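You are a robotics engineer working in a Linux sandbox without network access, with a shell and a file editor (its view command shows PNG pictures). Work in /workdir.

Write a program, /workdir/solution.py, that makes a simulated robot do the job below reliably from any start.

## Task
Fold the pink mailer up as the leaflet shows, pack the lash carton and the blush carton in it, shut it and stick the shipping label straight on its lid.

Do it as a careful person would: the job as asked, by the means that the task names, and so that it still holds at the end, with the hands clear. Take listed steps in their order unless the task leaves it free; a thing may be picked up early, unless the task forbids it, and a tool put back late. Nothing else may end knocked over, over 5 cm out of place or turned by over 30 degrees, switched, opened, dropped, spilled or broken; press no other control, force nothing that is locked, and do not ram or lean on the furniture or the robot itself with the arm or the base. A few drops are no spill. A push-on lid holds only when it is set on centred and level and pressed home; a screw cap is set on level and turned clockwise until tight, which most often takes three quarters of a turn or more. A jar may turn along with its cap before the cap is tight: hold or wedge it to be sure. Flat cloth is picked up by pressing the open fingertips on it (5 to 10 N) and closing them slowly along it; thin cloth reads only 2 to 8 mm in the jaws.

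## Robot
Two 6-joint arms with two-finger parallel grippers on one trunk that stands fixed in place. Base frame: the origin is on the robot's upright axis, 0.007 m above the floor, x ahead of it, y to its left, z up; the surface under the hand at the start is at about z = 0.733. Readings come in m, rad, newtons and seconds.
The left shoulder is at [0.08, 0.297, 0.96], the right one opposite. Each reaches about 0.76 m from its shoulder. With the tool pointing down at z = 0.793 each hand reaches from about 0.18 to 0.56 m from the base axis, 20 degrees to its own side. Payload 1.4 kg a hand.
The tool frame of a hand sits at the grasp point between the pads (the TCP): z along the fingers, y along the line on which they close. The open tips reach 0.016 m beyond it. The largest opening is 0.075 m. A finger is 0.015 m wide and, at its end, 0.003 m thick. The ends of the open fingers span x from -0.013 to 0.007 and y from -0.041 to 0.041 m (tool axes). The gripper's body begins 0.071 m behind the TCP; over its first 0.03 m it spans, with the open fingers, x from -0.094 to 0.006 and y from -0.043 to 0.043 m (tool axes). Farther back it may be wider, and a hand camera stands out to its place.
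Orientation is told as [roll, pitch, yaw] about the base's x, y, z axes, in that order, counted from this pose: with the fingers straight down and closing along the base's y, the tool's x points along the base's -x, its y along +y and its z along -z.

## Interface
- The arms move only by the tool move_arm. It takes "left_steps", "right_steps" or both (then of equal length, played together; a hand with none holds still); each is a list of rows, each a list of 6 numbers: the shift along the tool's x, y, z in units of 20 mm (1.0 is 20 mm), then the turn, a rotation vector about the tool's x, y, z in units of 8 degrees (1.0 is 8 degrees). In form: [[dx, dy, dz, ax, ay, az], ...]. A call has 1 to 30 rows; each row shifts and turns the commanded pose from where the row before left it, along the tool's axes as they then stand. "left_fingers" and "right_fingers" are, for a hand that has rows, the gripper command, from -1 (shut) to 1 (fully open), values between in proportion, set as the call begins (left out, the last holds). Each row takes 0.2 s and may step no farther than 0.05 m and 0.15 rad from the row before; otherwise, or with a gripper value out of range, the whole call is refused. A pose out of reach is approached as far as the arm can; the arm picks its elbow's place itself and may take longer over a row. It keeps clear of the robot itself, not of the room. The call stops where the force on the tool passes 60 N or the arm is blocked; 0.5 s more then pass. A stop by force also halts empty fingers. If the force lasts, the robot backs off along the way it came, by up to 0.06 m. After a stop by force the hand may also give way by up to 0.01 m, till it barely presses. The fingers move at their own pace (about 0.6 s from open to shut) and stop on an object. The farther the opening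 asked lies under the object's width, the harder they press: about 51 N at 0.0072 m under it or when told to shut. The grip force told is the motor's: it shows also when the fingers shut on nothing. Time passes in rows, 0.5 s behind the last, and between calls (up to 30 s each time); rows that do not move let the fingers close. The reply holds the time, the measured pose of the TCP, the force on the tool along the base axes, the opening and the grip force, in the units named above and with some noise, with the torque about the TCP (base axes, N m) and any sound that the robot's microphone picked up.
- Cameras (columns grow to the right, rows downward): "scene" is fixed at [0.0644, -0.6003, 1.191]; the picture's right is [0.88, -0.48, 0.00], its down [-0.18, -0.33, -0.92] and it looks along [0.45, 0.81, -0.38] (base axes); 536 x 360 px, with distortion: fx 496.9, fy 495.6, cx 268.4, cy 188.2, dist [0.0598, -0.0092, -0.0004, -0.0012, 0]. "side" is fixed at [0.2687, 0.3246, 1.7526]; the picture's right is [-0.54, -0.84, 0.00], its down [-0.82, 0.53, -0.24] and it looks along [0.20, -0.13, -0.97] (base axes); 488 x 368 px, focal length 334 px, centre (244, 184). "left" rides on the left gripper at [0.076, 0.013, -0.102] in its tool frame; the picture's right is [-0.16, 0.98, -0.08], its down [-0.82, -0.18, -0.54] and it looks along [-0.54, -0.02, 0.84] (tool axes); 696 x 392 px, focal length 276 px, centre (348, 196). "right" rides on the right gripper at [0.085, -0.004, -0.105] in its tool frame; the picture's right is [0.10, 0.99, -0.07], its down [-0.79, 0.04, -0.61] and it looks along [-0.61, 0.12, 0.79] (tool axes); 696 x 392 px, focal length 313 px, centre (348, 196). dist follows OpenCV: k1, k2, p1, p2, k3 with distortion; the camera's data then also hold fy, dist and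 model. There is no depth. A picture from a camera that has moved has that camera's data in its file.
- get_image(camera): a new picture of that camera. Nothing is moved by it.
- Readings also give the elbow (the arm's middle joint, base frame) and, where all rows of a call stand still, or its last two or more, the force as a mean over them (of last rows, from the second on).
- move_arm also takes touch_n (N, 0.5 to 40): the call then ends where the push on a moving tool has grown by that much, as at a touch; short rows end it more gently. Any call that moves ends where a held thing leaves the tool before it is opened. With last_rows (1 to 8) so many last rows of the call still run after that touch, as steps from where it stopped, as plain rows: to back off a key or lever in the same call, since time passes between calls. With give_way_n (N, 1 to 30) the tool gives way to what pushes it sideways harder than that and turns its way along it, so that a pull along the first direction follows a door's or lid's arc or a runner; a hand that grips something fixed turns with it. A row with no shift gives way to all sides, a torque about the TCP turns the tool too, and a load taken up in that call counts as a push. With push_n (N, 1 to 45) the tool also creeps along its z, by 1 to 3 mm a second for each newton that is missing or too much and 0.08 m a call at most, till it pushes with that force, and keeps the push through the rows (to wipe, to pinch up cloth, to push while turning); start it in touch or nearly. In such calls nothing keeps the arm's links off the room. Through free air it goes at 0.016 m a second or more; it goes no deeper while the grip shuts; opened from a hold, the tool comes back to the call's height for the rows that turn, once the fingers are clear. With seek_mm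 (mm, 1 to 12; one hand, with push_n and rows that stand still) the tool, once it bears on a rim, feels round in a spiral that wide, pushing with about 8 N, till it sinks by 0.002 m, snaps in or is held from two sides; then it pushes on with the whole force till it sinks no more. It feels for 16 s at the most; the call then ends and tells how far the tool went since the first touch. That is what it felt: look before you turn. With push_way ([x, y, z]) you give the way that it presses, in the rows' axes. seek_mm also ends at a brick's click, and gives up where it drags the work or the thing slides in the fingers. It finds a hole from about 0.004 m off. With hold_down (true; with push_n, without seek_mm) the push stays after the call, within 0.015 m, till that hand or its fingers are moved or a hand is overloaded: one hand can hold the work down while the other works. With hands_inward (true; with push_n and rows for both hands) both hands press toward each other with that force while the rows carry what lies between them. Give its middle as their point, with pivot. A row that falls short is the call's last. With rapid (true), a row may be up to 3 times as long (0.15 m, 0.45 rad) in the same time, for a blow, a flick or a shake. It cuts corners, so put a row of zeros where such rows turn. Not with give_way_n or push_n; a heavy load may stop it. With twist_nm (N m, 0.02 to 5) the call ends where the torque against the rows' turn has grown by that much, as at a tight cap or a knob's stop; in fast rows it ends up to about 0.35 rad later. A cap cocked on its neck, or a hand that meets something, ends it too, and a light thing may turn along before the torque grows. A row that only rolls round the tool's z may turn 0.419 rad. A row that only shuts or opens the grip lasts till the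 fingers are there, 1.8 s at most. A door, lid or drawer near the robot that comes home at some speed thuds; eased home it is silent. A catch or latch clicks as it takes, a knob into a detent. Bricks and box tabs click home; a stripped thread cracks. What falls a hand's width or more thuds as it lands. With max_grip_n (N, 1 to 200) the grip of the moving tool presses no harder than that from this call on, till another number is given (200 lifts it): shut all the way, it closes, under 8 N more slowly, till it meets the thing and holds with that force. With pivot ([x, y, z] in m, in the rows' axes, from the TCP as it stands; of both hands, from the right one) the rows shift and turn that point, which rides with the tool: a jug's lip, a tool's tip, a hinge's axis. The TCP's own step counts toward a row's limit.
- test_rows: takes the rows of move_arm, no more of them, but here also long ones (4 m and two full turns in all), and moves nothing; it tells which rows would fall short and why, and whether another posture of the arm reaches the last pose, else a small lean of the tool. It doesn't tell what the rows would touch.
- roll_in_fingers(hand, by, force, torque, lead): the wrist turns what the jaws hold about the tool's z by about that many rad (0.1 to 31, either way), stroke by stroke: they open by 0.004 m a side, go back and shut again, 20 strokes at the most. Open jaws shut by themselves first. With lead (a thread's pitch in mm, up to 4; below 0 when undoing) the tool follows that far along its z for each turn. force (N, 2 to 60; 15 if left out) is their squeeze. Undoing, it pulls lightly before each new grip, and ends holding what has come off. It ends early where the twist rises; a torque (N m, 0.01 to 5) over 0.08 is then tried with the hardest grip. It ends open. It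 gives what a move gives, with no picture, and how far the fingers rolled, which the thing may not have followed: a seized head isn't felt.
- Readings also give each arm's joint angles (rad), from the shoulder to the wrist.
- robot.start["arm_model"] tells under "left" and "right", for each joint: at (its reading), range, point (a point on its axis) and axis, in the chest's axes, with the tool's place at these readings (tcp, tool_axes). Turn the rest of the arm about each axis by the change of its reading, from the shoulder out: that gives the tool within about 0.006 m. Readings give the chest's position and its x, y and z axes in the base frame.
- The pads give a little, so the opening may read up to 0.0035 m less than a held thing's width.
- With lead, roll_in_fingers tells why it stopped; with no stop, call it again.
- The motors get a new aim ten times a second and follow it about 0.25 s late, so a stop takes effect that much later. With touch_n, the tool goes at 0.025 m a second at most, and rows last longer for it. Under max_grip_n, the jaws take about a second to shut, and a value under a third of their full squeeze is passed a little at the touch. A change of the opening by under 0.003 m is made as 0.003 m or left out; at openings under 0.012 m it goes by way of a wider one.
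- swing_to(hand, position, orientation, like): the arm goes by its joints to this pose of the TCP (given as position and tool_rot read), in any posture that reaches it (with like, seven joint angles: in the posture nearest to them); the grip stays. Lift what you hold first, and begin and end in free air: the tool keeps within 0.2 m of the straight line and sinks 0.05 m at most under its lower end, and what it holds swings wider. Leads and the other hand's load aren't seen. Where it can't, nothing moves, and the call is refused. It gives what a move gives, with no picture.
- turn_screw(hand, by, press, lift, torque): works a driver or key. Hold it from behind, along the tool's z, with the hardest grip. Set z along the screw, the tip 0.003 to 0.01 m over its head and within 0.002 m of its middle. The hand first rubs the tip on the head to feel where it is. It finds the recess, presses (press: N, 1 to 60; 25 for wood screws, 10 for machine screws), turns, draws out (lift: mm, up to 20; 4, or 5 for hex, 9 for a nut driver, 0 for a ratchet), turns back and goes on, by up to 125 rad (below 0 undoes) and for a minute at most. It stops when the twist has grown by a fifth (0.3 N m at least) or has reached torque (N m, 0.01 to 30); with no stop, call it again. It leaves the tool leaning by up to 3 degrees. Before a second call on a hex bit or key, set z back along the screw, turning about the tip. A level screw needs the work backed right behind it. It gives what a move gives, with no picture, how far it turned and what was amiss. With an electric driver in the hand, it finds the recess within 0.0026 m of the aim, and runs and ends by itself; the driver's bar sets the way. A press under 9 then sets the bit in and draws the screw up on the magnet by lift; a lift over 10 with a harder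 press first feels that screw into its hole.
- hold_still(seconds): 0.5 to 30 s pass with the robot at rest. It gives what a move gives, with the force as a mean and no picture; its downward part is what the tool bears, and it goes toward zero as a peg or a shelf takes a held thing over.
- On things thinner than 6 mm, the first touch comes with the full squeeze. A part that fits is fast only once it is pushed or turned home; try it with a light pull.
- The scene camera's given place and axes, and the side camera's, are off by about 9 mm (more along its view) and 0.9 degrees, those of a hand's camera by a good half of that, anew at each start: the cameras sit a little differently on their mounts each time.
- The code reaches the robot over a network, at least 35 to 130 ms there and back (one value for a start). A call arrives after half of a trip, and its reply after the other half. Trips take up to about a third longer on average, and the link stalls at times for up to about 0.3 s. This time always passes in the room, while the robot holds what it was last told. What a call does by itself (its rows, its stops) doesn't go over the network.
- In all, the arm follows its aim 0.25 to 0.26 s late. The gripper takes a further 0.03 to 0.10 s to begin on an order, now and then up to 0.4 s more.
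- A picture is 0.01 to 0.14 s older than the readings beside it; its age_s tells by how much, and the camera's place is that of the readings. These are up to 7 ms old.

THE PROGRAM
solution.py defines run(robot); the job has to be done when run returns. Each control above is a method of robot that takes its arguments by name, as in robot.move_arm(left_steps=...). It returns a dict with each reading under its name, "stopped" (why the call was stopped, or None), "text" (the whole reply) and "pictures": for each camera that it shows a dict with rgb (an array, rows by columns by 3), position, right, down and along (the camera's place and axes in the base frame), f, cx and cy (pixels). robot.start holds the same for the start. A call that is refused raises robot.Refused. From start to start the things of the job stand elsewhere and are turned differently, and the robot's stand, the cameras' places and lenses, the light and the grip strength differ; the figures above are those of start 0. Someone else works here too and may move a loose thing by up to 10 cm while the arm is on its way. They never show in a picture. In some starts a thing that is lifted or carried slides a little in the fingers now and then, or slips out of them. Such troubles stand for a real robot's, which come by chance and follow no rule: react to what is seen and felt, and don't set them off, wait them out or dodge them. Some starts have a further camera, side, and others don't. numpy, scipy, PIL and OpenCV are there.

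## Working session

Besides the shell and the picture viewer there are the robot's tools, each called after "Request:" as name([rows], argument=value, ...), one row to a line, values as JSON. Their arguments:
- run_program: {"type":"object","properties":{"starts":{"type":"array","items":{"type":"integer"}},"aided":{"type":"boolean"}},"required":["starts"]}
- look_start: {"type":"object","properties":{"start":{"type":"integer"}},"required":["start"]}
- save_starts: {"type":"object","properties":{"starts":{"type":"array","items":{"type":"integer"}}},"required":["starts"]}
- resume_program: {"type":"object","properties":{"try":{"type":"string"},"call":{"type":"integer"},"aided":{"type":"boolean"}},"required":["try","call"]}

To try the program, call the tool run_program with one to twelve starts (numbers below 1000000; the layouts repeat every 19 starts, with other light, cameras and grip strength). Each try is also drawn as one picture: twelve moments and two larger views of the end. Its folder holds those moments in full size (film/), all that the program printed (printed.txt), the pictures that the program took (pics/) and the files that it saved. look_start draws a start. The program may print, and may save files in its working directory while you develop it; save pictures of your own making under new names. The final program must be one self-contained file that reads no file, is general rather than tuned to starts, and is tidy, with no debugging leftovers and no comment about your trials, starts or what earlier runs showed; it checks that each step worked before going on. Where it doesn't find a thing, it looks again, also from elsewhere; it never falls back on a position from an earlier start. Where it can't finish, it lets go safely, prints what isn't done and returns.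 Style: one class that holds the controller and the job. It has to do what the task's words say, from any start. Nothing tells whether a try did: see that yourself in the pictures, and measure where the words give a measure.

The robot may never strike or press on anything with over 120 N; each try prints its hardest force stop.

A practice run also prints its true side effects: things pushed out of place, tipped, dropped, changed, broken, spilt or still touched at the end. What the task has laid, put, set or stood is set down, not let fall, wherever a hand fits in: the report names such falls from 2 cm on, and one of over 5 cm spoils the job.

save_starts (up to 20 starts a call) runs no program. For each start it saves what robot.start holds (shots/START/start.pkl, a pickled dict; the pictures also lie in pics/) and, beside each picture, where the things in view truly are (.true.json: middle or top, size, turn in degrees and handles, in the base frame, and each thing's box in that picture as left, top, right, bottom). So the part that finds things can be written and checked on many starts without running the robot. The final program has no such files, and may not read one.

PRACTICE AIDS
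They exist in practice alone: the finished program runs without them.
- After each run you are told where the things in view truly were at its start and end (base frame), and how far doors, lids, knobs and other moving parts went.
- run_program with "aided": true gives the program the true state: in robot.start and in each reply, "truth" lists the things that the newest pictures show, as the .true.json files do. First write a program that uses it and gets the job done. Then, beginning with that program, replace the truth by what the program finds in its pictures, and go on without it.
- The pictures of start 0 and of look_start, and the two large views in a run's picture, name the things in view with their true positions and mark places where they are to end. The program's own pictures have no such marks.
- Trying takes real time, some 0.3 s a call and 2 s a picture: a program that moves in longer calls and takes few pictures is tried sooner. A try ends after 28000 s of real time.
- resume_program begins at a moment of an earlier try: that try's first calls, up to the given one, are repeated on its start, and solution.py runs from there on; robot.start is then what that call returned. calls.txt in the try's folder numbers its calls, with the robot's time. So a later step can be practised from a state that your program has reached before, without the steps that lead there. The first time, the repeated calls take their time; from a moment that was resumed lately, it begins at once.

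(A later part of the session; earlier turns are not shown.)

```bash
cd /workdir && python3 - <<'E'
from ed import sub
sub('f_lid',"O('hx',15)","O('hx',20)")
sub('f_lid','''        self.move(right=[point(0), point(70)]); status(self, "off", "right")
''','''        height = self.place_of("right")[2]
        self.move(right=[point(0), point(70)]); status(self, "off", "right")
        require(abs(height - LID_TOP) < 10, "the lid did not go down")
''')
E
awk '/== state.*walls/{p=1} p' runs/110_start318/out.txt | H='liw|lwt|riw|rwt|llw|rlw|tf' W=170 ./y.sh | awk '/== state.*rside/{q=1} NR<4||q' | head -32; grep -n "def fold_ear" -A34 src/e_fold.py
```

```text
== state 120 walls
123 grip l[-1 0 0] w2.2 box[-1 3 1] -1 tilt1 bw=88 fw=60 lbe=-44 lfe=22
125 hold l[0 -5 -3] w2.2 box[1 -4 0] 0 bw=88 fw=87 lbe=-44 lfe=22 l=-35
== state 221 rside
224 grip r[0 1 1] w2.5 box[-1 3 1] 0 bw=88 fw=89 lfe=22 rbe=90 rfe=90 row=90
226 hold r[3 -3 1] w2.5 box[2 -6 0] 0 bw=88 fw=90 lfe=22 l=-38 rbe=90 rfe=90 row=90
231 seen 2% box[-2 -1 0] -4 bw=88 fw=90 lbe=-40 lfe=22 l=-38 rbe=90 rfe=90 row=90
232 at l[-5 1 -4] w0.0 box[-2 -1 0] 0 bw=88 fw=90 lbe=-74 rbe=90 row=90 BENT{'l': 3}
233 90 l[20 8 12] w0.0 box[-2 -1 0] 0 bw=88 fw=91 lbe=-44 lfe=22 rbe=90 row=90
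234 140 l[9 12 14] w0.0 box[-2 -1 0] 0 bw=88 fw=91 lbe=-44 lfe=22 l=-38 rbe=90 row=90
235 off l[1 0 1] w0.0 box[-2 -1 0] 0 fw=91 lbe=-44 lfe=22 rbe=90 row=90
241 seen 3% box[-1 0 0] 0 bw=88 fw=91 lbe=-44 lfe=22 l=-38 rbe=90 rfe=90 row=90
242 at l[-1 3 2] w0.0 box[-1 0 0] 0 bw=88 fw=91 lbe=-44 lfe=22 rbe=90 row=90
243 90 l[5 -7 1] w0.0 box[-1 0 0] 0 bw=88 fw=91 lbe=-44 lfe=98 rbe=90 row=90
244 140 l[-5 -4 1] w0.0 box[-1 0 0] 0 bw=88 fw=91 lbe=-44 lfe=156 rbe=90 row=90
245 off l[1 -1 -1] w0.0 box[-1 0 0] 0 bw=88 fw=91 lbe=-44 lfe=82 rbe=90 row=90
251 seen 3% box[-3 0 0] 0 bw=88 fw=91 lbe=-44 lfe=82 l=-38 rbe=90 rfe=90 row=90
252 at l[-4 -1 -5] w0.0 box[-3 0 0] 0 fw=91 lbe=-74 lfe=82 rbe=90 row=90 BENT{'l': 3}
253 90 l[19 7 12] w0.0 box[-3 0 0] 0 bw=88 fw=91 lbe=-44 lfe=82 rbe=90 row=90
254 140 l[8 14 15] w0.0 box[-3 0 0] 0 bw=88 fw=91 lbe=-44 lfe=82 l=-38 rbe=90 row=90
255 off l[1 0 2] w0.0 box[-3 0 0] 0 fw=91 lbe=-44 lfe=82 rbe=90 row=90
261 seen 3% box[-2 1 0] 0 bw=88 fw=91 lbe=-44 lfe=82 l=-38 rbe=90 rfe=90 row=90
262 at l[-4 1 -3] w0.0 box[-2 1 0] 0 bw=88 fw=91 lbe=-75 lfe=82 rbe=90 row=90 BENT{'l': 3}
263 90 l[19 8 12] w0.0 box[-2 1 0] 0 bw=88 fw=91 lbe=-44 lfe=82 rbe=90 row=90
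264 140 l[9 14 16] w0.0 box[-2 1 0] 0 bw=88 fw=91 lbe=-44 lfe=82 l=-38 rbe=90 row=90
265 off l[0 -1 1] w0.0 box[-3 1 0] 0 fw=91 lbe=-44 lfe=82 rbe=90 row=90
271 seen 3% box[-3 0 0] 0 bw=88 fw=91 lbe=-44 lfe=82 l=-38 rbe=90 rfe=90 row=90
TROUBLE build_side:1805 an ear sprang back too far
284 seen 2% box[-3 0 0] 0 bw=88 fw=91 lbe=-44 lfe=82 l=-38 rbe=90 rfe=90 row=90
287 grip r[1 1 0] w2.6 box[-3 0 0] 0 bw=88 fw=90 lfe=82 rbe=90 rfe=90 row=90
289 hold r[4 -1 3] w2.6 box[-1 -4 0] 1 bw=88 fw=90 rbe=90 rfe=90 row=90
294 seen 2% box[-2 0 0] 6 bw=88 fw=90 lbe=-44 lfe=82 l=-38 rbe=90 rfe=90 row=90
226:    def fold_ear(self, hand, wall):
227-        way, name = 1 if wall == "back" else -1, f"left {wall} ear"
228-        keys = ((self.angles[wall], 46, -10, -72), (88, 49, 50, -42), (88, 48, 84, -97), (85, 51, 87, -87)) if way > 0 else (
229-            (self.angles[wall], 45, 50, -150), (86, 45, 35, -140), (84, 40, 18, -128), (80, 34, 5, -120))
230-
231-        def point(angle, pull=0, gap=4, up=0, radius=39):
232-            tilt, lean, heading, camera = (np.interp(angle, (0, 55, 95, 140), values) for values in zip(*keys))
233-            frame = folded({wall: tilt, name: angle})[name]
234-            return self.near(hand, carry(frame, (-95 - radius, way * (76 + 7 * way), -gap)) + [0, 0, up], slant(lean, heading), slant(90, camera), frame[:3, :3] @ [pull / 4, 0, pull])
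235-        start = min(40, self.angles[f"{hand} {wall} ear"])
236-        self.move(fingers={hand: 0}, speed=200, **{hand: [point(0, 0, 5, 60, 90), point(min(0, start), 0, 19 + 5 * way, 6, 72), point(start, 0, 19 + 5 * way, 4)]}); status(self, "at", hand)
237-        self.move(speed=100, **{hand: [point(a, 0.6 + a / 50) for a in (15, 35, 55, 75, 95)]}); status(self, 90, hand)
238-        self.move(speed=100, **{hand: [point(120, 2.8)] + [point(150, 3.2)] * 3}); status(self, 140, hand); snap(self, "t")
239-        self.move(**{hand: [point(125, 1), point(100, up=8), point(75, up=14), point(60, gap=14, up=16)]}); status(self, "off", hand)
240-        self.move(**{hand: [self.shifted(hand, (-70, 0, 30))]})
241-
242-    def on_strip(self, hand, outer, ridge, radius, lean, pull=0, gap=0, z=-3, pitch=0.55):
243-        frame = folded({"left outer": outer, "left top": ridge / 2, "left inner": ridge / 2})["left inner"]
244-        return self.near(hand, carry(frame, (-168 - radius, -12, z)), slant(lean, 0) + [0, pitch, 0], push=frame[:3, :3] @ [0, 0, pull], pad=(-gap / 2, 0, 0))
245-
246-    def right_back_wall(self, hand):
247-        """Pulls the back wall upright by the ear that is folded in."""
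248-        ear = carry(folded({"left back ear": self.angles[hand + " back ear"]})["left back ear"], (-128, 88, CARD / 2))
249-
250-        def point(wall, back=0, *push):
251-            return self.near(hand, ear - back * along, along, (0, 0, 1), *push, on=self.panel("back", back=wall))
252-
253-        along, wall = unit((0.1, -1, -0.6)), self.angles["back"]
254-        self.move(fingers={hand: 34}, speed=200, **{hand: [point(wall, back) for back in (60, 45, 0)]}); status(self, "astride", hand)
255-        self.grip(hand, 10)
256-        self.move(**{hand: [point(100, 0, (0, -0.7, -2))] * 3}); status(self, "pulled", hand)
257-        self.move(fingers={hand: 34}, **{hand: [point(96, back) for back in (0, 0, 60)]})
258-
259-    def lift_side(self, hand):
260-        """Takes a side's strip between the jaws while the other hand lifts the mailer, and bends it up at its foot."""
```

```bash
cd /workdir && for r in runs/110_*; do for t in walls rside; do awk "/== state.*$t/{p=1} p" $r/out.txt | grep -m1 -B1 -A1 "\] at " | sed -E 's/ F\[[^]]*\]//g; s/ (lfe|rfe|liw|low|lwt|riw|row|rwt|fw|l|tf)=-?[0-9]+//g; s/^\[[0-9]+ [0-9.]+\]//; s/ w0.0//' | sed -E "$([ $t = walls ] && echo 's/ lbe=-?[0-9]+//' || echo 's/ rbe=-?[0-9]+//'); 2,3s/box\[[^]]*\] -?[0-9]+//; 2,3s/ bw=[0-9]+//" | tr -s ' ' | tr '\n' '|' | cut -c1-170; echo; done; done | grep -v "^$"; grep -n "ear" src/a_head.py | head -5; ls st
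```

```text
 seen 2% box[3 0 0] -1 bw=89 llw=4 rbe=-44| at r[-2 -1 5] rbe=-44 BENT{'r': 6}| 90 r[-7 6 9] rbe=108|
 seen 4% box[ 3 -0 0] -5 bw=88 lbe=-42 llw=4| at l[-1 -2 -4] lbe=-42 llw=4| 90 l[9 4 6] lbe=104 llw=4|
 seen 2% box[ 0 -1 0] 5 bw=91 llw=6 rbe=-45| at r[1 1 1] rbe=-45 BENT{'r': 7}| 90 r[-8 5 10] rbe=106|
 seen 2% box[ 4 -1 0] -1 bw=88 lbe=-40 llw=6| at l[-1 -3 -5] lbe=-40 llw=6 BENT{'l': 2}| 90 l[10 3 6] lbe=104 llw=6|
 seen 3% box[ 0 -0 0] 3 bw=91 llw=4 rbe=-43| at r[-1 1 3] rbe=-43 BENT{'r': 9}| 90 r[-8 6 11] rbe=110|
 seen 3% box[ 1 -1 0] -2 bw=88 lbe=-43 llw=4| at l[ 0 -1 -3] lbe=-41 llw=4 BENT{'l': 4}| 90 l[7 5 6] lbe=106 llw=4|
 seen 3% box[-2 0 0] 3 bw=88 llw=7 rbe=-44| at r[-1 -2 4] rbe=-44 BENT{'r': 6}| 90 r[-9 4 8] rbe=104|
 seen 2% box[0 0 0] -4 bw=88 lbe=-41 llw=6| at l[-4 -1 -5] lbe=-39 llw=6| 90 l[7 2 6] lbe=105 llw=6|
 seen 3% box[ 1 -1 0] 14 bw=89 llw=6 rbe=-45| at r[0 1 0] rbe=-45 BENT{'r': 6}| 90 r[-9 6 7] rbe=111|
 seen 3% box[ 2 -0 0] -5 bw=88 lbe=-45 llw=6| at l[-1 2 -6] lbe=-44 llw=6| 90 l[8 6 5] lbe=105 llw=6|
 seen 2% box[-1 0 0] 2 bw=90 llw=6 rbe=-45| at r[-1 -2 2] rbe=-45 BENT{'r': 7}| 90 r[-12 4 10] rbe=113|
 seen 2% box[ 0 -1 0] -2 bw=88 lbe=-44 llw=6| at l[ 0 -2 -5] lbe=-44 llw=6 BENT{'l': 3}| 90 l[8 5 7] lbe=105 llw=6|
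 seen 3% box[ 1 -1 0] 13 bw=89 llw=7 rbe=-45| at r[ 0 -1 3] rbe=-45 BENT{'r': 7}| 90 r[-8 7 7] rbe=107|
 seen 3% box[3 0 0] -5 bw=88 lbe=-44 llw=7| at l[-2 -1 -5] lbe=-44 llw=7| 90 l[10 3 5] lbe=107 llw=7|
 seen 2% box[-0 1 0] 3 bw=91 llw=7 rbe=-42| at r[1 1 4] rbe=-42 BENT{'r': 10}| 90 r[-10 6 9] rbe=112|
 seen 2% box[ 0 -0 0] -4 bw=88 lbe=-41 llw=7| at l[-2 0 -2] lbe=-41 llw=7 BENT{'l': 5}| 90 l[5 4 4] lbe=105 llw=7|
 seen 3% box[-2 2 0] 3 bw=88 llw=7 rbe=-44| at r[ 0 -3 -4] rbe=-44 BENT{'r': 7}| 90 r[-8 7 9] rbe=104|
 seen 2% box[-2 -1 0] -4 bw=88 lbe=-40 llw=7| at l[-5 1 -4] lbe=-74 llw=7 BENT{'l': 3}| 90 l[20 8 12] lbe=-44 llw=7|
 seen 2% box[1 0 0] 2 bw=91 llw=6 rbe=-45| at r[0 1 4] rbe=-43 BENT{'r': 10}| 90 r[-11 5 10] rbe=113|
 seen 2% box[1 0 0] -3 bw=88 lbe=-42 llw=6| at l[-1 -4 -7] lbe=-41 llw=6 BENT{'l': 4}| 90 l[7 2 4] lbe=104 llw=6|
 seen 3% box[0 0 0] 5 bw=91 llw=4 rbe=-45| at r[-2 0 0] rbe=-45 BENT{'r': 7}| 90 r[-9 7 9] rbe=108|
 seen 2% box[ 0 -1 0] -2 bw=88 lbe=-44 llw=4| at l[-2 -1 -7] lbe=-44 llw=4| 90 l[9 4 6] lbe=106 llw=4|
 seen 3% box[ 0 -0 0] 15 bw=91 llw=4 rbe=-45| at r[ 3 -2 -1] rbe=-43 BENT{'r': 6}| 90 r[-9 3 8] rbe=109|
 seen 3% box[-0 -1 0] -2 bw=88 lbe=-44 llw=4| at l[-4 0 -5] lbe=-39 llw=4| 90 l[7 5 7] lbe=107 llw=4|
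95:           ("front ear", "front", 95, [(95, -59.5), (95, -117.5), (123, -115.5), (147, -101.5), (147, -62.5)]),
96:           ("back ear", "back", 95, [(95, 59.5), (95, 117.5), (123, 115.5), (147, 101.5), (147, 62.5)]),
104:SWING = {"ear": (-56, 101), "lid": (-52, 93), "wing": (-12, 113), "tuck": (-12, 113)}
242:    """The fingertip pose nearest to tip that the arm can take from these joint angles; it gives up orientation first."""
256:    """Balls (x, y, z, radius) that fill the hand and the forearm."""
ajar.pkl
back.pkl
back0.pkl
blush.pkl
carry.pkl
clamp.pkl
crease.pkl
front.pkl
front0.pkl
hold.pkl
label.pkl
lash.pkl
lean.pkl
lears.pkl
lhold.pkl
llift.pkl
lridge.pkl
lseat.pkl
lside.pkl
lstart.pkl
lwing.pkl
packed.pkl
pinched.pkl
placed.pkl
poseR.pkl
rails.pkl
rears.pkl
rhold.pkl
ridges.pkl
rlid.pkl
rlift.pkl
room.pkl
rridge.pkl
rseat.pkl
rside.pkl
rstart.pkl
rwing.pkl
shut.pkl
sol.py
swap.pkl
sweep.pk
tray.pkl
trayviews.pkl
tuck.pkl
walls.pkl
wing1.pkl
wing2.pkl
```

```bash
cd /workdir && python3 - <<'E'
from ed import sub
sub('e_fold','''    def fold_ear(self, hand, wall):
''','''    def fold_ear(self, hand, wall, berth):
        """Goes round an ear's end, by a berth in mm more than usual, and sweeps it in far enough to spring back square."""
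''')
sub('e_fold','''        start = min(40, self.angles[f"{hand} {wall} ear"])
        self.move(fingers={hand: 0}, speed=200, **{hand: [point(0, 0, 5, 60, 90), point(min(0, start), 0, 19 + 5 * way, 6, 72), point(start, 0, 19 + 5 * way, 4)]}); status(self, "at", hand)
''','''
        start, gap = min(40, self.angles[f"{hand} {wall} ear"]), 19 + 5 * way + berth
        self.move(fingers={hand: 0}, speed=200, **{hand: [point(0, 0, 23 + 18 * way, 60, 90), point(min(0, start), 0, gap, 6, 72)]}); status(self, "round", hand)
        self.move(speed=100, **{hand: [point(start, 0, gap, 4)]}); status(self, "at", hand)
''')
sub('h_job','''            for wall in ("back", "front") * 3:
                if angles[f"{hand} {wall} ear"] < 68:
                    self.fold_ear(hand, wall)''','''            for berth, wall in product((0, 4, 8), ("back", "front")):
                if angles[f"{hand} {wall} ear"] < 68:
                    self.fold_ear(hand, wall, berth)''')
E
sed -i '1s/FAILS=1/FAILS=5/' dev/devlib.py; ./m.sh walls n=9 nokeep=1 | ./y.sh | grep -E " round | at |TROUBLE|DONE|FAIL|held|lash|GHOST" | cut -c1-150 | sed -E 's/ (liw|low|lwt|riw|row|rwt|bw|fw)=-?[0-9]+//g'
```

```text
8 round r[0 -2 -1] w0.0 llw=3 l=-23 BENT{'r': 5} | 
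9 at r[0 -2 1] w0.0 llw=3 l=-23 BENT{'r': 4} | 
16 round r[0 1 2] w0.0 llw=3 l=-24 | 
17 at r[0 1 2] w0.0 llw=3 l=-24 | 
31 at r[1 -1 1] w66.0 box[-1 -7 37] -2 tilt3 llw=3 l=-24 | 
69 round l[-1 -1 -2] w0.0 l=-25 | 
70 at l[-1 0 -2] w0.0 l=-25 | 
77 round l[0 2 2] w0.0 l=-25 | 
78 at l[-2 1 1] w0.0 l=-25 | 
88 at l[-1 1 0] w66.0 box[6 -8 32] -1 tilt8 l=-25 | 
```

```bash
cd /workdir && sed -i "s/M.measure_carton=mc;/M.carton_in_tray=mc;/; s/def mc(self,view,n,about):/def mc(self,view,n):/; s/F\[2,3\]=about\[2,3\]; return F,self.cartons\[n\]\[1\]/F[2,3]=self.table+CARD; return F if self.in_tray(F) else None/" dev/e30.py; ./m.sh lside n=9 nokeep=1 2>&1 | ./z.sh | grep -E "TROUBLE|DONE|FAIL|held|lash|GHOST|Error" | cut -c1-150; (for o in "muf=.35" "muf=.9 mut=.9" "mut=.2" "crease=1.4" "crease=.7" "noise=1 err=3 seed=1" "noise=1 err=3 seed=2" "noise=1 err=3 seed=3" "noise=1.5 err=4 seed=4" "noise=1.5 err=4 seed=5"; do echo "$o: $(python3 rep.py tuck n=9 nokeep=1 fails=1 $o 2>&1 | grep -E '\] (hooked|in|out|held)|TROUBLE|GHOST' | sed -E 's/^\[[^]]*\] ([a-z]+).* (l=-?[0-9]+).*(tf=[0-9]+)[^G]*/\1 \2 \3 /' | cut -c1-40 | tr '\n' '|')"; done)
```

```text
 lash [-425. -0. 9.] -67 0 blush [-461. 141. 9.] 21 0 shipping [250. 139. 75.] -36 0
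31 grip l[0 -1 -2] l=-25 | L.pad>lash_carton:6
32 up l[1 -3 -5] l=-25 | L.pad>lash_carton:3
39 down l[-1 -1 -1] l=-25 | L.pad>lash_carton:2
lash [27.5 0.8 2.7] 0 [101. 48.] -3.0
 lash [28. 1. 12.] -180 0 blush [-461. 141. 9.] 21 0 shipping [250. 139. 75.] -36 0
lash [27.5 0.8 2.7] 0 [101. 48.] -3.0
 lash [28. 1. 12.] -180 0 blush [-49. 1. 12.] -90 0 shipping [250. 139. 75.] -36 0
154 held r[5 1 1] box[1 -5 0] -1 l=92 tf=87 | R.tip>lid:33
DONE shut
muf=.35: hooked l=51 tf=106 |in l=73 tf=113 |out l=76 tf=100 |held l=92 tf=87 |
muf=.9 mut=.9: hooked l=57 tf=110 |in l=60 tf=110 |out l=73 tf=101 |held l=92 tf=87 |
mut=.2: hooked l=51 tf=106 |in l=74 tf=112 |out l=82 tf=96 |held l=92 tf=87 |
crease=1.4: hooked l=50 tf=103 |in l=52 tf=98 |out l=76 tf=60 |held l=87 tf=49 |TROUBLE shut:1926 the lid is not home|
crease=.7: hooked l=51 tf=106 |in l=66 tf=112 |out l=73 tf=102 |held l=92 tf=87 |
noise=1 err=3 seed=1: hooked l=54 tf=107 |in l=73 tf=112 |out l=75 tf=100 |held l=92 tf=87 |
noise=1 err=3 seed=2: hooked l=55 tf=107 |in l=73 tf=110 |out l=76 tf=101 |held l=92 tf=87 |
noise=1 err=3 seed=3: hooked l=50 tf=105 |in l=66 tf=112 |out l=72 tf=106 |held l=92 tf=87 |
noise=1.5 err=4 seed=4: hooked l=54 tf=111 |in l=68 tf=115 |out l=72 tf=104 |held l=92 tf=87 |
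noise=1.5 err=4 seed=5: hooked l=48 tf=106 |in l=69 tf=114 |out l=82 tf=96 |held l=92 tf=87 |
```

```bash
cd /workdir && cat > s.sh <<'E'
#!/bin/bash
# s.sh common-opts : model sweep of the lid stage
cd /workdir; ./build.sh dev/e30.py
one(){ echo "$1: $(python3 rep.py tuck n=9 nokeep=1 fails=1 $1 $2 2>&1 | grep -E '\] (hooked|in|out|held)|TROUBLE|GHOST' | sed -E 's/^\[[^]]*\] ([a-z]+).* l=(-?[0-9]+).*tf=([0-9]+)[^G]*/\1 \2,\3 /; s/held 92,87/OK/; s/^TROUBLE.*/BAD/' | cut -c1-26 | tr '\n' '|')"; }; export -f one
printf '%s\n' "muf=.35" "muf=.9 mut=.9" "mut=.2" "crease=1.4" "crease=1.4 muf=.9 mut=.7" "crease=1.2 muf=.9" "noise=1 err=3 seed=1 muf=.8" "noise=1 err=3 seed=2 muf=.8" "noise=1 err=3 seed=3 muf=.8" "noise=1.5 err=4 seed=4 muf=.8" "noise=1.5 err=4 seed=5 muf=.8" "noise=1.5 err=4 seed=6 muf=.8" | xargs -P2 -I{} bash -c "one '{}' '$*'" | sed 's/noise=.* seed/s/; s/ muf=.8//'
E
chmod +x s.sh; ./m.sh tuck n=9 nokeep=1 fails=1 crease=1.4 | ./z.sh | sed -n '5,13p'
```

```text
8 behind l[0 0 1] r[0 0 0] l=39 tf=46 | 
9 bend (78, -6, 2.2) l[2 -8 6] r[0 2 -1] box[0 3 0] -1 l=42 tf=68 | R.tip>back:2 L.fing>tuck:5 R.fing>back:1
10 bend (114, 4, 5) l[0 -1 2] r[1 6 -1] box[-1 6 0] -2 l=43 tf=107 | R.tip>back:5 R.fing>back:1 L.fing>tuck:7
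11 bend (114, 18, 4.5) l[1 9 8] r[1 6 -1] box[-1 6 0] -2 l=51 tf=110 | R.tip>back:5 L.fing>tuck:7 R.fing>back:0
12 hooked l[2 5 8] r[1 6 -1] box[0 7 0] -2 l=50 tf=103 | R.tip>back:5 R.fing>back:1 L.fing>tuck:8 L.pad>front:3 L.fin>tuck:5
14 above l[5 8 8] r[0 0 -1] box[3 11 0] -3 l=49 tf=98 | L.pad>front:5 R.tip>back:4 L.fin>tuck:4
15 in l[5 8 8] r[-2 20 27] box[3 12 0] -3 l=52 tf=98 | L.pad>front:8 L.fin>tuck:7 R.pad>lid:10 R.pad>tuck:5
16 out l[0 1 -2] r[-2 1 -2] box[1 9 0] -2 l=76 tf=60 | L.pad>front:8 R.pad>lid:12 L.fing>tuck:7 L.fin>tuck:6 R.pad>tuck:8 R.tip>lid:9
17 shut l[2 2 0] r[-3 6 5] box[0 9 0] -2 l=65 tf=60 | R.tip>lid:6 R.tip>tuck:0 R.pad>tuck:5
```

```bash
cd /workdir && python3 - <<'E'
from ed import sub
sub('f_lid','''        self.move(speed=60, right=[fork(54, 3), fork(60, 0, 3)] + [fork(70, 0, 6)] * 2); status(self, "in", *SIDE); snap(self, "L f", 1.2)
        self.move(speed=60, left=[horn(-55, 66, 27), horn(-66, 105, 27)], right=[fork(72, 0, 6)]); status(self, "out", *SIDE)
''','''        self.move(speed=60, right=[fork(54, 3), fork(60, 0, 3)])
        for press in (6, 10, 14, 18):
            self.move(fingers={"right": O('fw',30)}, speed=60, right=[fork(70, 0, press)] * 2)
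            if self.place_of("right")[2] < O('zin',102):
                break
        status(self, f"in{'abcd'[press // 4 - 1]}", *SIDE); snap(self, "L f", 1.2)
        self.move(speed=60, left=[horn(-55, 66, O('hp',27)), horn(-66, 105, O('hp',27))], right=[fork(72, 0, press)]); status(self, "out", *SIDE)
''')
sub('f_lid',"horn(-49, 46, 27)","horn(O('hy',-49), O('hz',46), O('hp',27))")
sub('f_lid',"edge[2] - 18, pitch","edge[2] - O('eo',18), pitch")
sub('f_lid',"z - 18, -8","z - O('eo',18), -8")
E
sed -i 's/hooked|in|out/hooked|in.|out/' s.sh; ./s.sh; ./s.sh hl=.45 hp=23 hy=-50 hz=48
```

```text
muf=.9 mut=.9: hooked 57,110 |inb 65,119 |out 72,118 |held 93,87 |
muf=.35: hooked 51,106 |inc 66,118 |out 79,116 |OK |
mut=.2: hooked 51,106 |inb 63,119 |out 68,117 |held 72,102 |BAD|
crease=1.4: hooked 50,103 |ind 77,107 |out 92,87 |OK |
crease=1.4 muf=.9 mut=.7: hooked 55,108 |inc 64,118 |out 68,115 |held 87,52 |BAD|
crease=1.2 muf=.9: hooked 54,107 |inc 66,115 |out 71,111 |held 71,102 |BAD|
s=1: hooked 59,110 |inb 65,118 |out 74,118 |held 90,89 |
s=2: hooked 58,109 |inb 66,118 |out 77,118 |held 90,89 |
s=3: hooked 56,108 |inb 64,119 |out 73,118 |held 90,89 |
s=4: hooked 55,111 |inc 65,118 |out 78,115 GHOST:1 L.pad>f|held 90,89 |BAD|
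s=5: hooked 53,108 |inc 67,118 |out 81,116 |held 86,93 |BAD|
s=6: hooked 51,103 |inc 72,115 |out 84,110 |OK |
muf=.35: hooked 51,106 |inb 63,119 GHOST:6|out 70,118 GHOST:9 L.pad>f|held 73,101 |BAD|
muf=.9 mut=.9: hooked 57,110 |inb 65,119 GHOST:6|out 73,118 GHOST:9 L.pad>f|held 93,87 |
crease=1.4: hooked 51,105 |inb 65,111 GHOST:5 L.tip>t|out 71,102 GHOST:9 L.pad>f|OK |
mut=.2: hooked 53,107 |inb 63,119 GHOST:6|out 67,118 GHOST:10 L.pad>|held 83,96 |BAD|
crease=1.4 muf=.9 mut=.7: hooked 55,108 |inc 64,118 GHOST:6|out 68,114 GHOST:4 R.tip>l|OK |
crease=1.2 muf=.9: hooked 55,108 |inc 64,118 GHOST:6|out 69,113 GHOST:5 L.pad>f|held 87,51 |BAD|
s=1: hooked 60,110 |ina 80,108 |out 87,92 GHOST:5 L.pad>fr|OK |
s=2: hooked 61,109 |ina 82,107 |out 91,89 |OK |
s=3: hooked 56,108 |inb 64,119 |out 73,118 GHOST:1 L.pad>f|OK |
s=4: hooked 56,111 |inb 63,118 GHOST:6|out 66,118 GHOST:18 L.pad>|held 90,89 |BAD|
s=5: hooked 52,108 |inc 68,118 |out 80,116 |held 87,93 |BAD|
s=6: hooked 52,103 |inc 73,114 GHOST:10|out 83,110 |held 69,103 |BAD|
```

```bash
cd /workdir && for o in "mut=.2" "crease=1.4 muf=.9 mut=.7" "noise=1.5 err=4 seed=4 muf=.8"; do ./m.sh tuck n=9 nokeep=1 fails=1 $o | H='lbe|lfe|rbe|rfe|liw|low|lwt|riw|row|rwt|bw|fw' W=230 ./y.sh | sed -E 's/ w[0-9.]+//g' | sed -n '11,14p'; done
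```

```text
17 inb l[2 6 4] r[-2 14 11] box[-2 5 0] 0 llw=93 l=63 rlw=95 tf=119 | L.pad>front:4 L.fin>tuck:4 R.pad>lid:21 L.fing>tuck:4 R.pad>tuck:24 R.tip>lid:20
18 out l[0 1 -3] r[-2 15 8] box[-2 7 0] 0 llw=93 l=68 rlw=95 tf=117 | L.pad>front:3 R.tip>lid:23 R.pad>lid:12 R.pad>tuck:21
19 shut l[2 2 0] r[-2 6 4] box[-2 2 0] -2 llw=93 l=66 rlw=95 tf=104 | R.tip>lid:24 R.pad>lid:4 R.pad>tuck:20
21 held r[28 -30 -45] box[-46 53 0] -7 llw=93 l=72 rlw=95 tf=102 | R.tip>lid:22 R.pad>tuck:32 R.pad>lid:16 R.slider>lid:2
18 inc l[3 3 3] r[0 11 10] box[0 2 0] 0 llw=92 l=64 rlw=94 tf=118 | L.pad>front:5 L.fing>tuck:5 R.pad>lid:23 R.pad>tuck:25 R.tip>lid:27
19 out l[0 1 -3] r[0 9 8] box[0 2 0] 0 llw=92 l=68 rlw=94 tf=115 | L.pad>front:0 R.tip>lid:34 R.pad>lid:13 R.pad>tuck:25
20 shut l[2 2 0] r[-1 10 4] box[-1 3 0] 0 llw=92 l=66 rlw=94 tf=104 | R.tip>lid:37 R.pad>lid:5 R.pad>tuck:26
22 held r[1 -7 7] box[-24 24 0] 1 llw=91 l=87 rlw=93 tf=52 | R.tip>lid:17 R.pad>tuck:24 R.pad>lid:7 R.tip>tuck:10
16 inc l[4 5 4] r[1 13 9] box[0 3 0] -2 llw=93 l=65 rlw=95 tf=118 | L.pad>front:5 L.fing>tuck:4 R.tip>lid:23 R.pad>lid:16 R.pad>tuck:25
17 out l[-1 2 -3] r[1 21 4] box[1 5 8] -2 tilt8 llw=93 l=78 rlw=95 tf=115 | GHOST:1 L.pad>front:3 R.tip>lid:26 R.pad>lid:9 R.pad>tuck:28
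18 shut l[2 1 0] r[0 10 4] box[-1 2 0] -1 llw=93 l=66 rlw=95 tf=104 | R.tip>lid:29 R.pad>lid:4 R.pad>tuck:31
20 held r[-9 8 3] box[-43 45 0] -5 llw=127 l=90 rlw=95 tf=89 | R.tip>lid:36 R.pad>tuck:27 R.pad>lid:14 R.tip>tuck:2 R.tip>front:31
```

```bash
cd /workdir && python3 - <<'E'
from ed import sub
sub('f_lid','''self.move(fingers={"right": O('fw',30)}, speed=60, right=[fork(70''','''self.move(speed=60, right=[fork(70''')
sub('f_lid','''self.move(fingers={"right": 40}, speed=200, right=[behind''','''self.move(fingers={"right": O('fw',40)}, speed=200, right=[behind''')
sub('f_lid','''229 - 33 / np.sin(lid * DEG), 0)) + [0, -22, up]''','''229 - (O('fw',40) - 7) / np.sin(lid * DEG), 0)) + [0, -2 - O('fw',40) / 2, up]''')
sub('f_lid','''slant(O('ll',52), 0), (-1, 0, 0), (0, 0, -press))''','''slant(O('ll',52), 0), (-1, 0, 0), (0, -O('fy',0) * press * np.cos(lid * DEG), -press))''')
sub('f_lid','''right=[fork(85, 0, 6)] * 2 + [fork(85, 25)]); status(self, "shut", *SIDE)
''','''right=[fork(85, 0, 6)])
        self.move(fingers={"right": 50}, right=[fork(85), fork(85), fork(85, 40)]); status(self, "shut", *SIDE)
''')
sub('f_lid','''O('zin',102)''','''carry(invert(self.box), fork(O('lin',63), 6)[0][:3, 3])[2]''')
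E
./s.sh; ./s.sh fy=.6 fw=32
```

```text
muf=.9 mut=.9: hooked 57,110 |inb 64,111 |out 77,101 |OK |
muf=.35: hooked 51,106 |ina 73,113 |out 76,100 |OK |
mut=.2: hooked 51,106 |ina 74,112 |out 82,96 |OK |
crease=1.4: hooked 50,103 |ind 57,101 |out 91,88 |OK |
crease=1.4 muf=.9 mut=.7: hooked 55,108 |ind 59,107 |out 92,88 |OK |
crease=1.2 muf=.9: hooked 54,107 |ind 58,106 |out 91,89 |OK |
s=1: hooked 59,110 |ina 62,110 |out 72,102 |OK |
s=2: hooked 58,109 |inb 77,109 |out 81,97 |OK |
s=3: hooked 56,108 |inb 63,109 |out 78,99 |OK |
s=4: hooked 55,111 |inb 71,116 |out 77,100 GHOST:3 L.pad>f|OK |
s=5: hooked 53,108 |inb 77,113 |out 91,88 |OK |
s=6: hooked 51,103 |inc 84,105 |out 91,88 |OK |
muf=.9 mut=.9: hooked 57,110 |ina 63,110 |out 86,94 |OK |
muf=.35: hooked 51,106 |ina 79,112 |out 87,92 |OK |
mut=.2: hooked 51,106 |ina 78,113 |out 86,93 |OK |
crease=1.4: hooked 50,103 |ind 45,71 |out 74,100 |OK |
crease=1.4 muf=.9 mut=.7: hooked 55,108 |ind 59,107 |out 91,88 |OK |
crease=1.2 muf=.9: hooked 54,107 |ind 58,104 |out 92,88 |OK |
s=1: hooked 59,110 |ina 63,110 |out 86,93 |OK |
s=2: hooked 58,109 |inb 81,112 |out 92,88 |held 93,87 |
s=3: hooked 56,108 |ina 61,109 |out 78,99 |OK |
s=4: hooked 55,111 |ina 69,115 |out 85,94 GHOST:5 L.fin>tu|OK |
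s=5: hooked 53,108 |ina 66,113 |out 86,93 |OK |
s=6: hooked 51,103 |inb 84,109 |out 92,88 |OK |
```

```bash
cd /workdir && sed -i "s/O('fw',40)/O('fw',34)/g; s/O('fy',0)/O('fy',0.4)/; s/for press in (6, 10, 14, 18)/for press in (6, 10, 14)/" src/f_lid.py && ./s.sh | grep -vc "OK |$"; ./s.sh | grep -E "BAD|GHOST"; rm -rf src_v8; cp -r src src_v8; ./b.sh 99
```

```text
0
s=4: hooked 55,111 |ina 65,114 |out 83,95 GHOST:4 R.pad>tu|OK |
```

Request:
run_program(starts=[304,306,307,308,309,310,311,312,313,315,318,321], aided=true)

```text
start 304: the program ran to its end; ended at 851 s after 591 calls; force stops 0; side effects: none; picture: runs/119_start304/film.png
truly, at the start (base frame, m): pink mailer middle [0.448, 0.125, 0.734], turned -116.0 degrees; lash carton middle [0.499, 0.513, 0.742], turned -24.0 degrees; pink mailer inside top [0.452, 0.124, 0.736], turned -116.0 degrees; blush carton middle [0.406, 0.391, 0.741], turned -83.0 degrees; shipping label middle [0.472, -0.224, 0.808], turned -63.0 degrees; pink mailer right front ear middle [0.317, 0.057, 0.734], turned to -0.0 degrees (shut 90.0, open 0.0); pink mailer right inner wall middle [0.36, -0.053, 0.734], turned to 0.0 degrees (shut 90.0, open 0.0); pink mailer right wall top middle [0.375, -0.022, 0.734], turned to 0.0 degrees (shut 90.0, open 0.0); pink mailer right outer wall middle [0.39, 0.009, 0.734], turned to -0.0 degrees (shut 90.0, open 0.0); pink mailer front wall middle [0.37, 0.164, 0.734], turned to 0.0 degrees (shut 90.0, open 0.0); pink mailer right back ear middle [0.472, -0.021, 0.734], turned to 0.0 degrees (shut 90.0, open 0.0); pink mailer left front ear middle [0.424, 0.271, 0.734], turned to -0.0 degrees (shut 90.0, open 0.0); pink mailer back wall middle [0.527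, 0.086, 0.734], turned to -0.0 degrees (shut 90.0, open 0.0); pink mailer left outer wall middle [0.506, 0.242, 0.734], turned to -0.0 degrees (shut 90.0, open 0.0); pink mailer left wall top middle [0.521, 0.273, 0.734], turned to 0.0 degrees (shut 90.0, open 0.0); pink mailer right lid wing middle [0.556, -0.051, 0.734], turned to 0.0 degrees (shut 90.0, open 0.0)
truly, at the end (base frame, m): shipping label middle [0.442, 0.09, 0.797], turned -88.0 degrees; pink mailer left wall top middle [0.438, 0.186, 0.798], turned to 86.6 degrees (shut 90.0, open 0.0); pink mailer left inner wall middle [0.438, 0.182, 0.767], turned to 92.8 degrees (shut 90.0, open 0.0); pink mailer right wall top middle [0.446, -0.005, 0.797], turned to 89.5 degrees (shut 90.0, open 0.0); pink mailer right outer wall middle [0.446, -0.008, 0.766], turned to 89.6 degrees (shut 90.0, open 0.0); label feeder middle [0.508, -0.206, 0.77], turned -63.0 degrees; pink mailer right inner wall middle [0.446, -0.001, 0.766], turned to 89.8 degrees (shut 90.0, open 0.0); pink mailer lid middle [0.442, 0.09, 0.795], turned to 91.3 degrees (shut 90.0, open 0.0); pink mailer tuck flap middle [0.388, 0.088, 0.765], turned to 88.3 degrees (shut 90.0, open 0.0); pink mailer front wall middle [0.385, 0.088, 0.766], turned to 89.2 degrees (shut 90.0, open 0.0); pink mailer back wall middle [0.498, 0.093, 0.766], turned to 91.2 degrees (shut 90.0, open 0.0)
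truly, parts that move: pink mailer right front ear turns from 90 (shut) to 0 (open) degrees: -0 at the start, -1.4 to 168.4 on the way, 89.5 at the end; pink mailer right inner wall turns from 90 (shut) to 0 (open) degrees: 0 at the start, 0 to 109.9 on the way, 89.8 at the end; pink mailer right wall top turns from 90 (shut) to 0 (open) degrees: 0 at the start, 0 to 98.6 on the way, 89.5 at the end; pink mailer right outer wall turns from 90 (shut) to 0 (open) degrees: -0 at the start, -1.3 to 90.4 on the way, 89.6 at the end; pink mailer front wall turns from 90 (shut) to 0 (open) degrees: 0 at the start, 0 to 119.1 on the way, 89.2 at the end; pink mailer right back ear turns from 90 (shut) to 0 (open) degrees: 0 at the start, -45.1 to 165.4 on the way, 89.5 at the end; pink mailer left front ear turns from 90 (shut) to 0 (open) degrees: -0 at the start, -0 to 157.3 on the way, 89.5 at the end; pink mailer back wall turns from 90 (shut) to 0 (open) degrees: -0 at the start, -0 to 162.7 on the way, 91.2 at the end
Trouble while folding the left wing: a place was out of reach.

start 306: the program ran to its end; ended at 876 s after 597 calls; force stops 0; side effects: none; picture: runs/119_start306/film.png
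truly, at the start (base frame, m): pink mailer middle [0.403, 0.031, 0.736], turned -145.0 degrees; lash carton middle [0.534, 0.415, 0.743], turned 149.0 degrees; pink mailer inside top [0.405, 0.028, 0.737], turned -145.0 degrees; blush carton middle [0.425, 0.345, 0.744], turned 123.0 degrees; shipping label middle [0.435, -0.27, 0.81], turned -135.0 degrees; pink mailer right wall top middle [0.268, -0.064, 0.736], turned to 0.0 degrees (shut 90.0, open 0.0); pink mailer right outer wall middle [0.296, -0.044, 0.736], turned to -0.0 degrees (shut 90.0, open 0.0); pink mailer right inner wall middle [0.24, -0.084, 0.736], turned to 0.0 degrees (shut 90.0, open 0.0); pink mailer right front ear middle [0.255, 0.033, 0.736], turned to -0.0 degrees (shut 90.0, open 0.0); pink mailer right back ear middle [0.355, -0.109, 0.736], turned to 0.0 degrees (shut 90.0, open 0.0); pink mailer left front ear middle [0.451, 0.171, 0.736], turned to -0.0 degrees (shut 90.0, open 0.0); pink mailer front wall middle [0.352, 0.103, 0.736], turned to 0.0 degrees (shut 90.0, open 0.0); pink mailer back wall middle [0.454, -0.041, 0.736], turned to -0.0 degrees (shut 90.0, open 0.0); pink mailer right lid wing middle [0.413, -0.176, 0.736], turned to 0.0 degrees (shut 90.0, open 0.0); pink mailer left outer wall middle [0.509, 0.106, 0.736], turned to -0.0 degrees (shut 90.0, open 0.0); pink mailer left wall top middle [0.538, 0.126, 0.736], turned to 0.0 degrees (shut 90.0, open 0.0)
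truly, at the end (base frame, m): shipping label middle [0.434, 0.026, 0.798], turned -88.0 degrees; pink mailer left wall top middle [0.435, 0.122, 0.799], turned to 86.6 degrees (shut 90.0, open 0.0); pink mailer left outer wall middle [0.435, 0.126, 0.768], turned to 89.6 degrees (shut 90.0, open 0.0); pink mailer right wall top middle [0.435, -0.068, 0.799], turned to 87.1 degrees (shut 90.0, open 0.0); label feeder middle [0.463, -0.298, 0.772], turned -135.0 degrees; pink mailer right outer wall middle [0.435, -0.071, 0.768], turned to 89.6 degrees (shut 90.0, open 0.0); pink mailer right inner wall middle [0.435, -0.064, 0.768], turned to 92.2 degrees (shut 90.0, open 0.0); pink mailer lid middle [0.436, 0.027, 0.797], turned to 91.3 degrees (shut 90.0, open 0.0); pink mailer tuck flap middle [0.381, 0.027, 0.766], turned to 88.3 degrees (shut 90.0, open 0.0); pink mailer front wall middle [0.378, 0.027, 0.767], turned to 89.3 degrees (shut 90.0, open 0.0); pink mailer back wall middle [0.491, 0.027, 0.768], turned to 91.1 degrees (shut 90.0, open 0.0)
truly, parts that move: pink mailer right wall top turns from 90 (shut) to 0 (open) degrees: 0 at the start, 0 to 97.9 on the way, 87.1 at the end; pink mailer right outer wall turns from 90 (shut) to 0 (open) degrees: -0 at the start, -1.3 to 90.4 on the way, 89.6 at the end; pink mailer right inner wall turns from 90 (shut) to 0 (open) degrees: 0 at the start, 0 to 106.8 on the way, 92.2 at the end; pink mailer right front ear turns from 90 (shut) to 0 (open) degrees: -0 at the start, -0.2 to 170.2 on the way, 89.5 at the end; pink mailer right back ear turns from 90 (shut) to 0 (open) degrees: 0 at the start, -45 to 169 on the way, 89.5 at the end; pink mailer left front ear turns from 90 (shut) to 0 (open) degrees: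 -0 at the start, -0 to 159.5 on the way, 89.5 at the end; pink mailer front wall turns from 90 (shut) to 0 (open) degrees: 0 at the start, 0 to 124.7 on the way, 89.3 at the end; pink mailer back wall turns from 90 (shut) to 0 (open) degrees: -0 at the start, -0.1 to 162.4 on the way, 91.1 at the end
Trouble while folding the left side: the outer wall stayed down.

start 307: the program ran to its end; ended at 510 s after 339 calls; force stops 0; side effects: none; picture: runs/119_start307/film.png
truly, at the start (base frame, m): pink mailer middle [0.447, 0.092, 0.732], turned -61.0 degrees; lash carton middle [0.367, 0.349, 0.739], turned -21.0 degrees; pink mailer inside top [0.45, 0.093, 0.733], turned -61.0 degrees; blush carton middle [0.655, 0.348, 0.739], turned 36.0 degrees; shipping label middle [0.482, -0.341, 0.805], turned -98.0 degrees; pink mailer front wall middle [0.37, 0.05, 0.732], turned to 0.0 degrees (shut 90.0, open 0.0); pink mailer right front ear middle [0.428, -0.055, 0.732], turned to -0.0 degrees (shut 90.0, open 0.0); pink mailer left wall top middle [0.368, 0.236, 0.732], turned to 0.0 degrees (shut 90.0, open 0.0); pink mailer left inner wall middle [0.352, 0.266, 0.732], turned to 0.0 degrees (shut 90.0, open 0.0); pink mailer left outer wall middle [0.385, 0.206, 0.732], turned to -0.0 degrees (shut 90.0, open 0.0); pink mailer left front ear middle [0.313, 0.155, 0.732], turned to -0.0 degrees (shut 90.0, open 0.0); pink mailer left back ear middle [0.466, 0.238, 0.732], turned to 0.0 degrees (shut 90.0, open 0.0); pink mailer right outer wall middle [0.509, -0.023, 0.732], turned to -0.0 degrees (shut 90.0, open 0.0); pink mailer right wall top middle [0.526, -0.053, 0.732], turned to 0.0 degrees (shut 90.0, open 0.0); pink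 mailer right inner wall middle [0.542, -0.083, 0.732], turned to 0.0 degrees (shut 90.0, open 0.0); pink mailer back wall middle [0.524, 0.134, 0.732], turned to -0.0 degrees (shut 90.0, open 0.0)
truly, at the end (base frame, m): pink mailer middle [0.42, 0.072, 0.732], turned -91.0 degrees; lash carton middle [0.342, 0.4, 0.739], turned 19.0 degrees; pink mailer inside top [0.424, 0.072, 0.733], turned -91.0 degrees; blush carton middle [0.655, 0.348, 0.739], turned 36.0 degrees; shipping label middle [0.482, -0.341, 0.805], turned -98.0 degrees; pink mailer right wall top middle [0.418, -0.066, 0.785], turned to 38.8 degrees (shut 90.0, open 0.0); pink mailer right inner wall middle [0.418, -0.036, 0.798], turned to 71.1 degrees (shut 90.0, open 0.0); pink mailer left lid wing middle [0.514, 0.181, 0.838], turned to 5.8 degrees (shut 90.0, open 0.0); pink mailer right lid wing middle [0.514, -0.039, 0.837], turned to 0.0 degrees (shut 90.0, open 0.0); pink mailer left front ear middle [0.359, 0.191, 0.762], turned to 18.8 degrees (shut 90.0, open 0.0); pink mailer left inner wall middle [0.422, 0.271, 0.732], turned to 0.7 degrees (shut 90.0, open 0.0); pink mailer right outer wall middle [0.418, -0.046, 0.756], turned to 51.4 degrees (shut 90.0, open 0.0); pink mailer left wall top middle [0.422, 0.237, 0.732], turned to 0.6 degrees (shut 90.0, open 0.0); pink mailer right front ear middle [0.372, -0.023, 0.77], turned to 88.2 degrees (shut 90.0, open 0.0); pink mailer left outer wall middle [0.421, 0.202, 0.732], turned to -0.0 degrees (shut 90.0, open 0.0); pink mailer right back ear middle [0.451, -0.026, 0.763], turned to 84.8 degrees (shut 90.0, open 0.0)
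truly, parts that move: pink mailer front wall turns from 90 (shut) to 0 (open) degrees: 0 at the start, 0 to 123.8 on the way, 64.6 at the end; pink mailer right front ear turns from 90 (shut) to 0 (open) degrees: -0 at the start, -1.4 to 170.1 on the way, 88.2 at the end; pink mailer left wall top turns from 90 (shut) to 0 (open) degrees: 0 at the start, 0 to 6 on the way, 0.6 at the end; pink mailer left inner wall turns from 90 (shut) to 0 (open) degrees: 0 at the start, 0 to 3.2 on the way, 0.7 at the end; pink mailer left outer wall turns from 90 (shut) to 0 (open) degrees: -0 at the start, -12.4 to 2.6 on the way, -0 at the end; pink mailer left front ear turns from 90 (shut) to 0 (open) degrees: -0 at the start, -0 to 44.4 on the way, 18.8 at the end; pink mailer left back ear turns from 90 (shut) to 0 (open) degrees: 0 at the start, -78.6 to 44.5 on the way, -36.9 at the end; pink mailer right outer wall turns from 90 (shut) to 0 (open) degrees: -0 at the start, -0.6 to 90.4 on the way, 51.4 at the end
Trouble while folding the right side: the inner wall did not lock.
Trouble while folding the right side: the inner wall did not lock.
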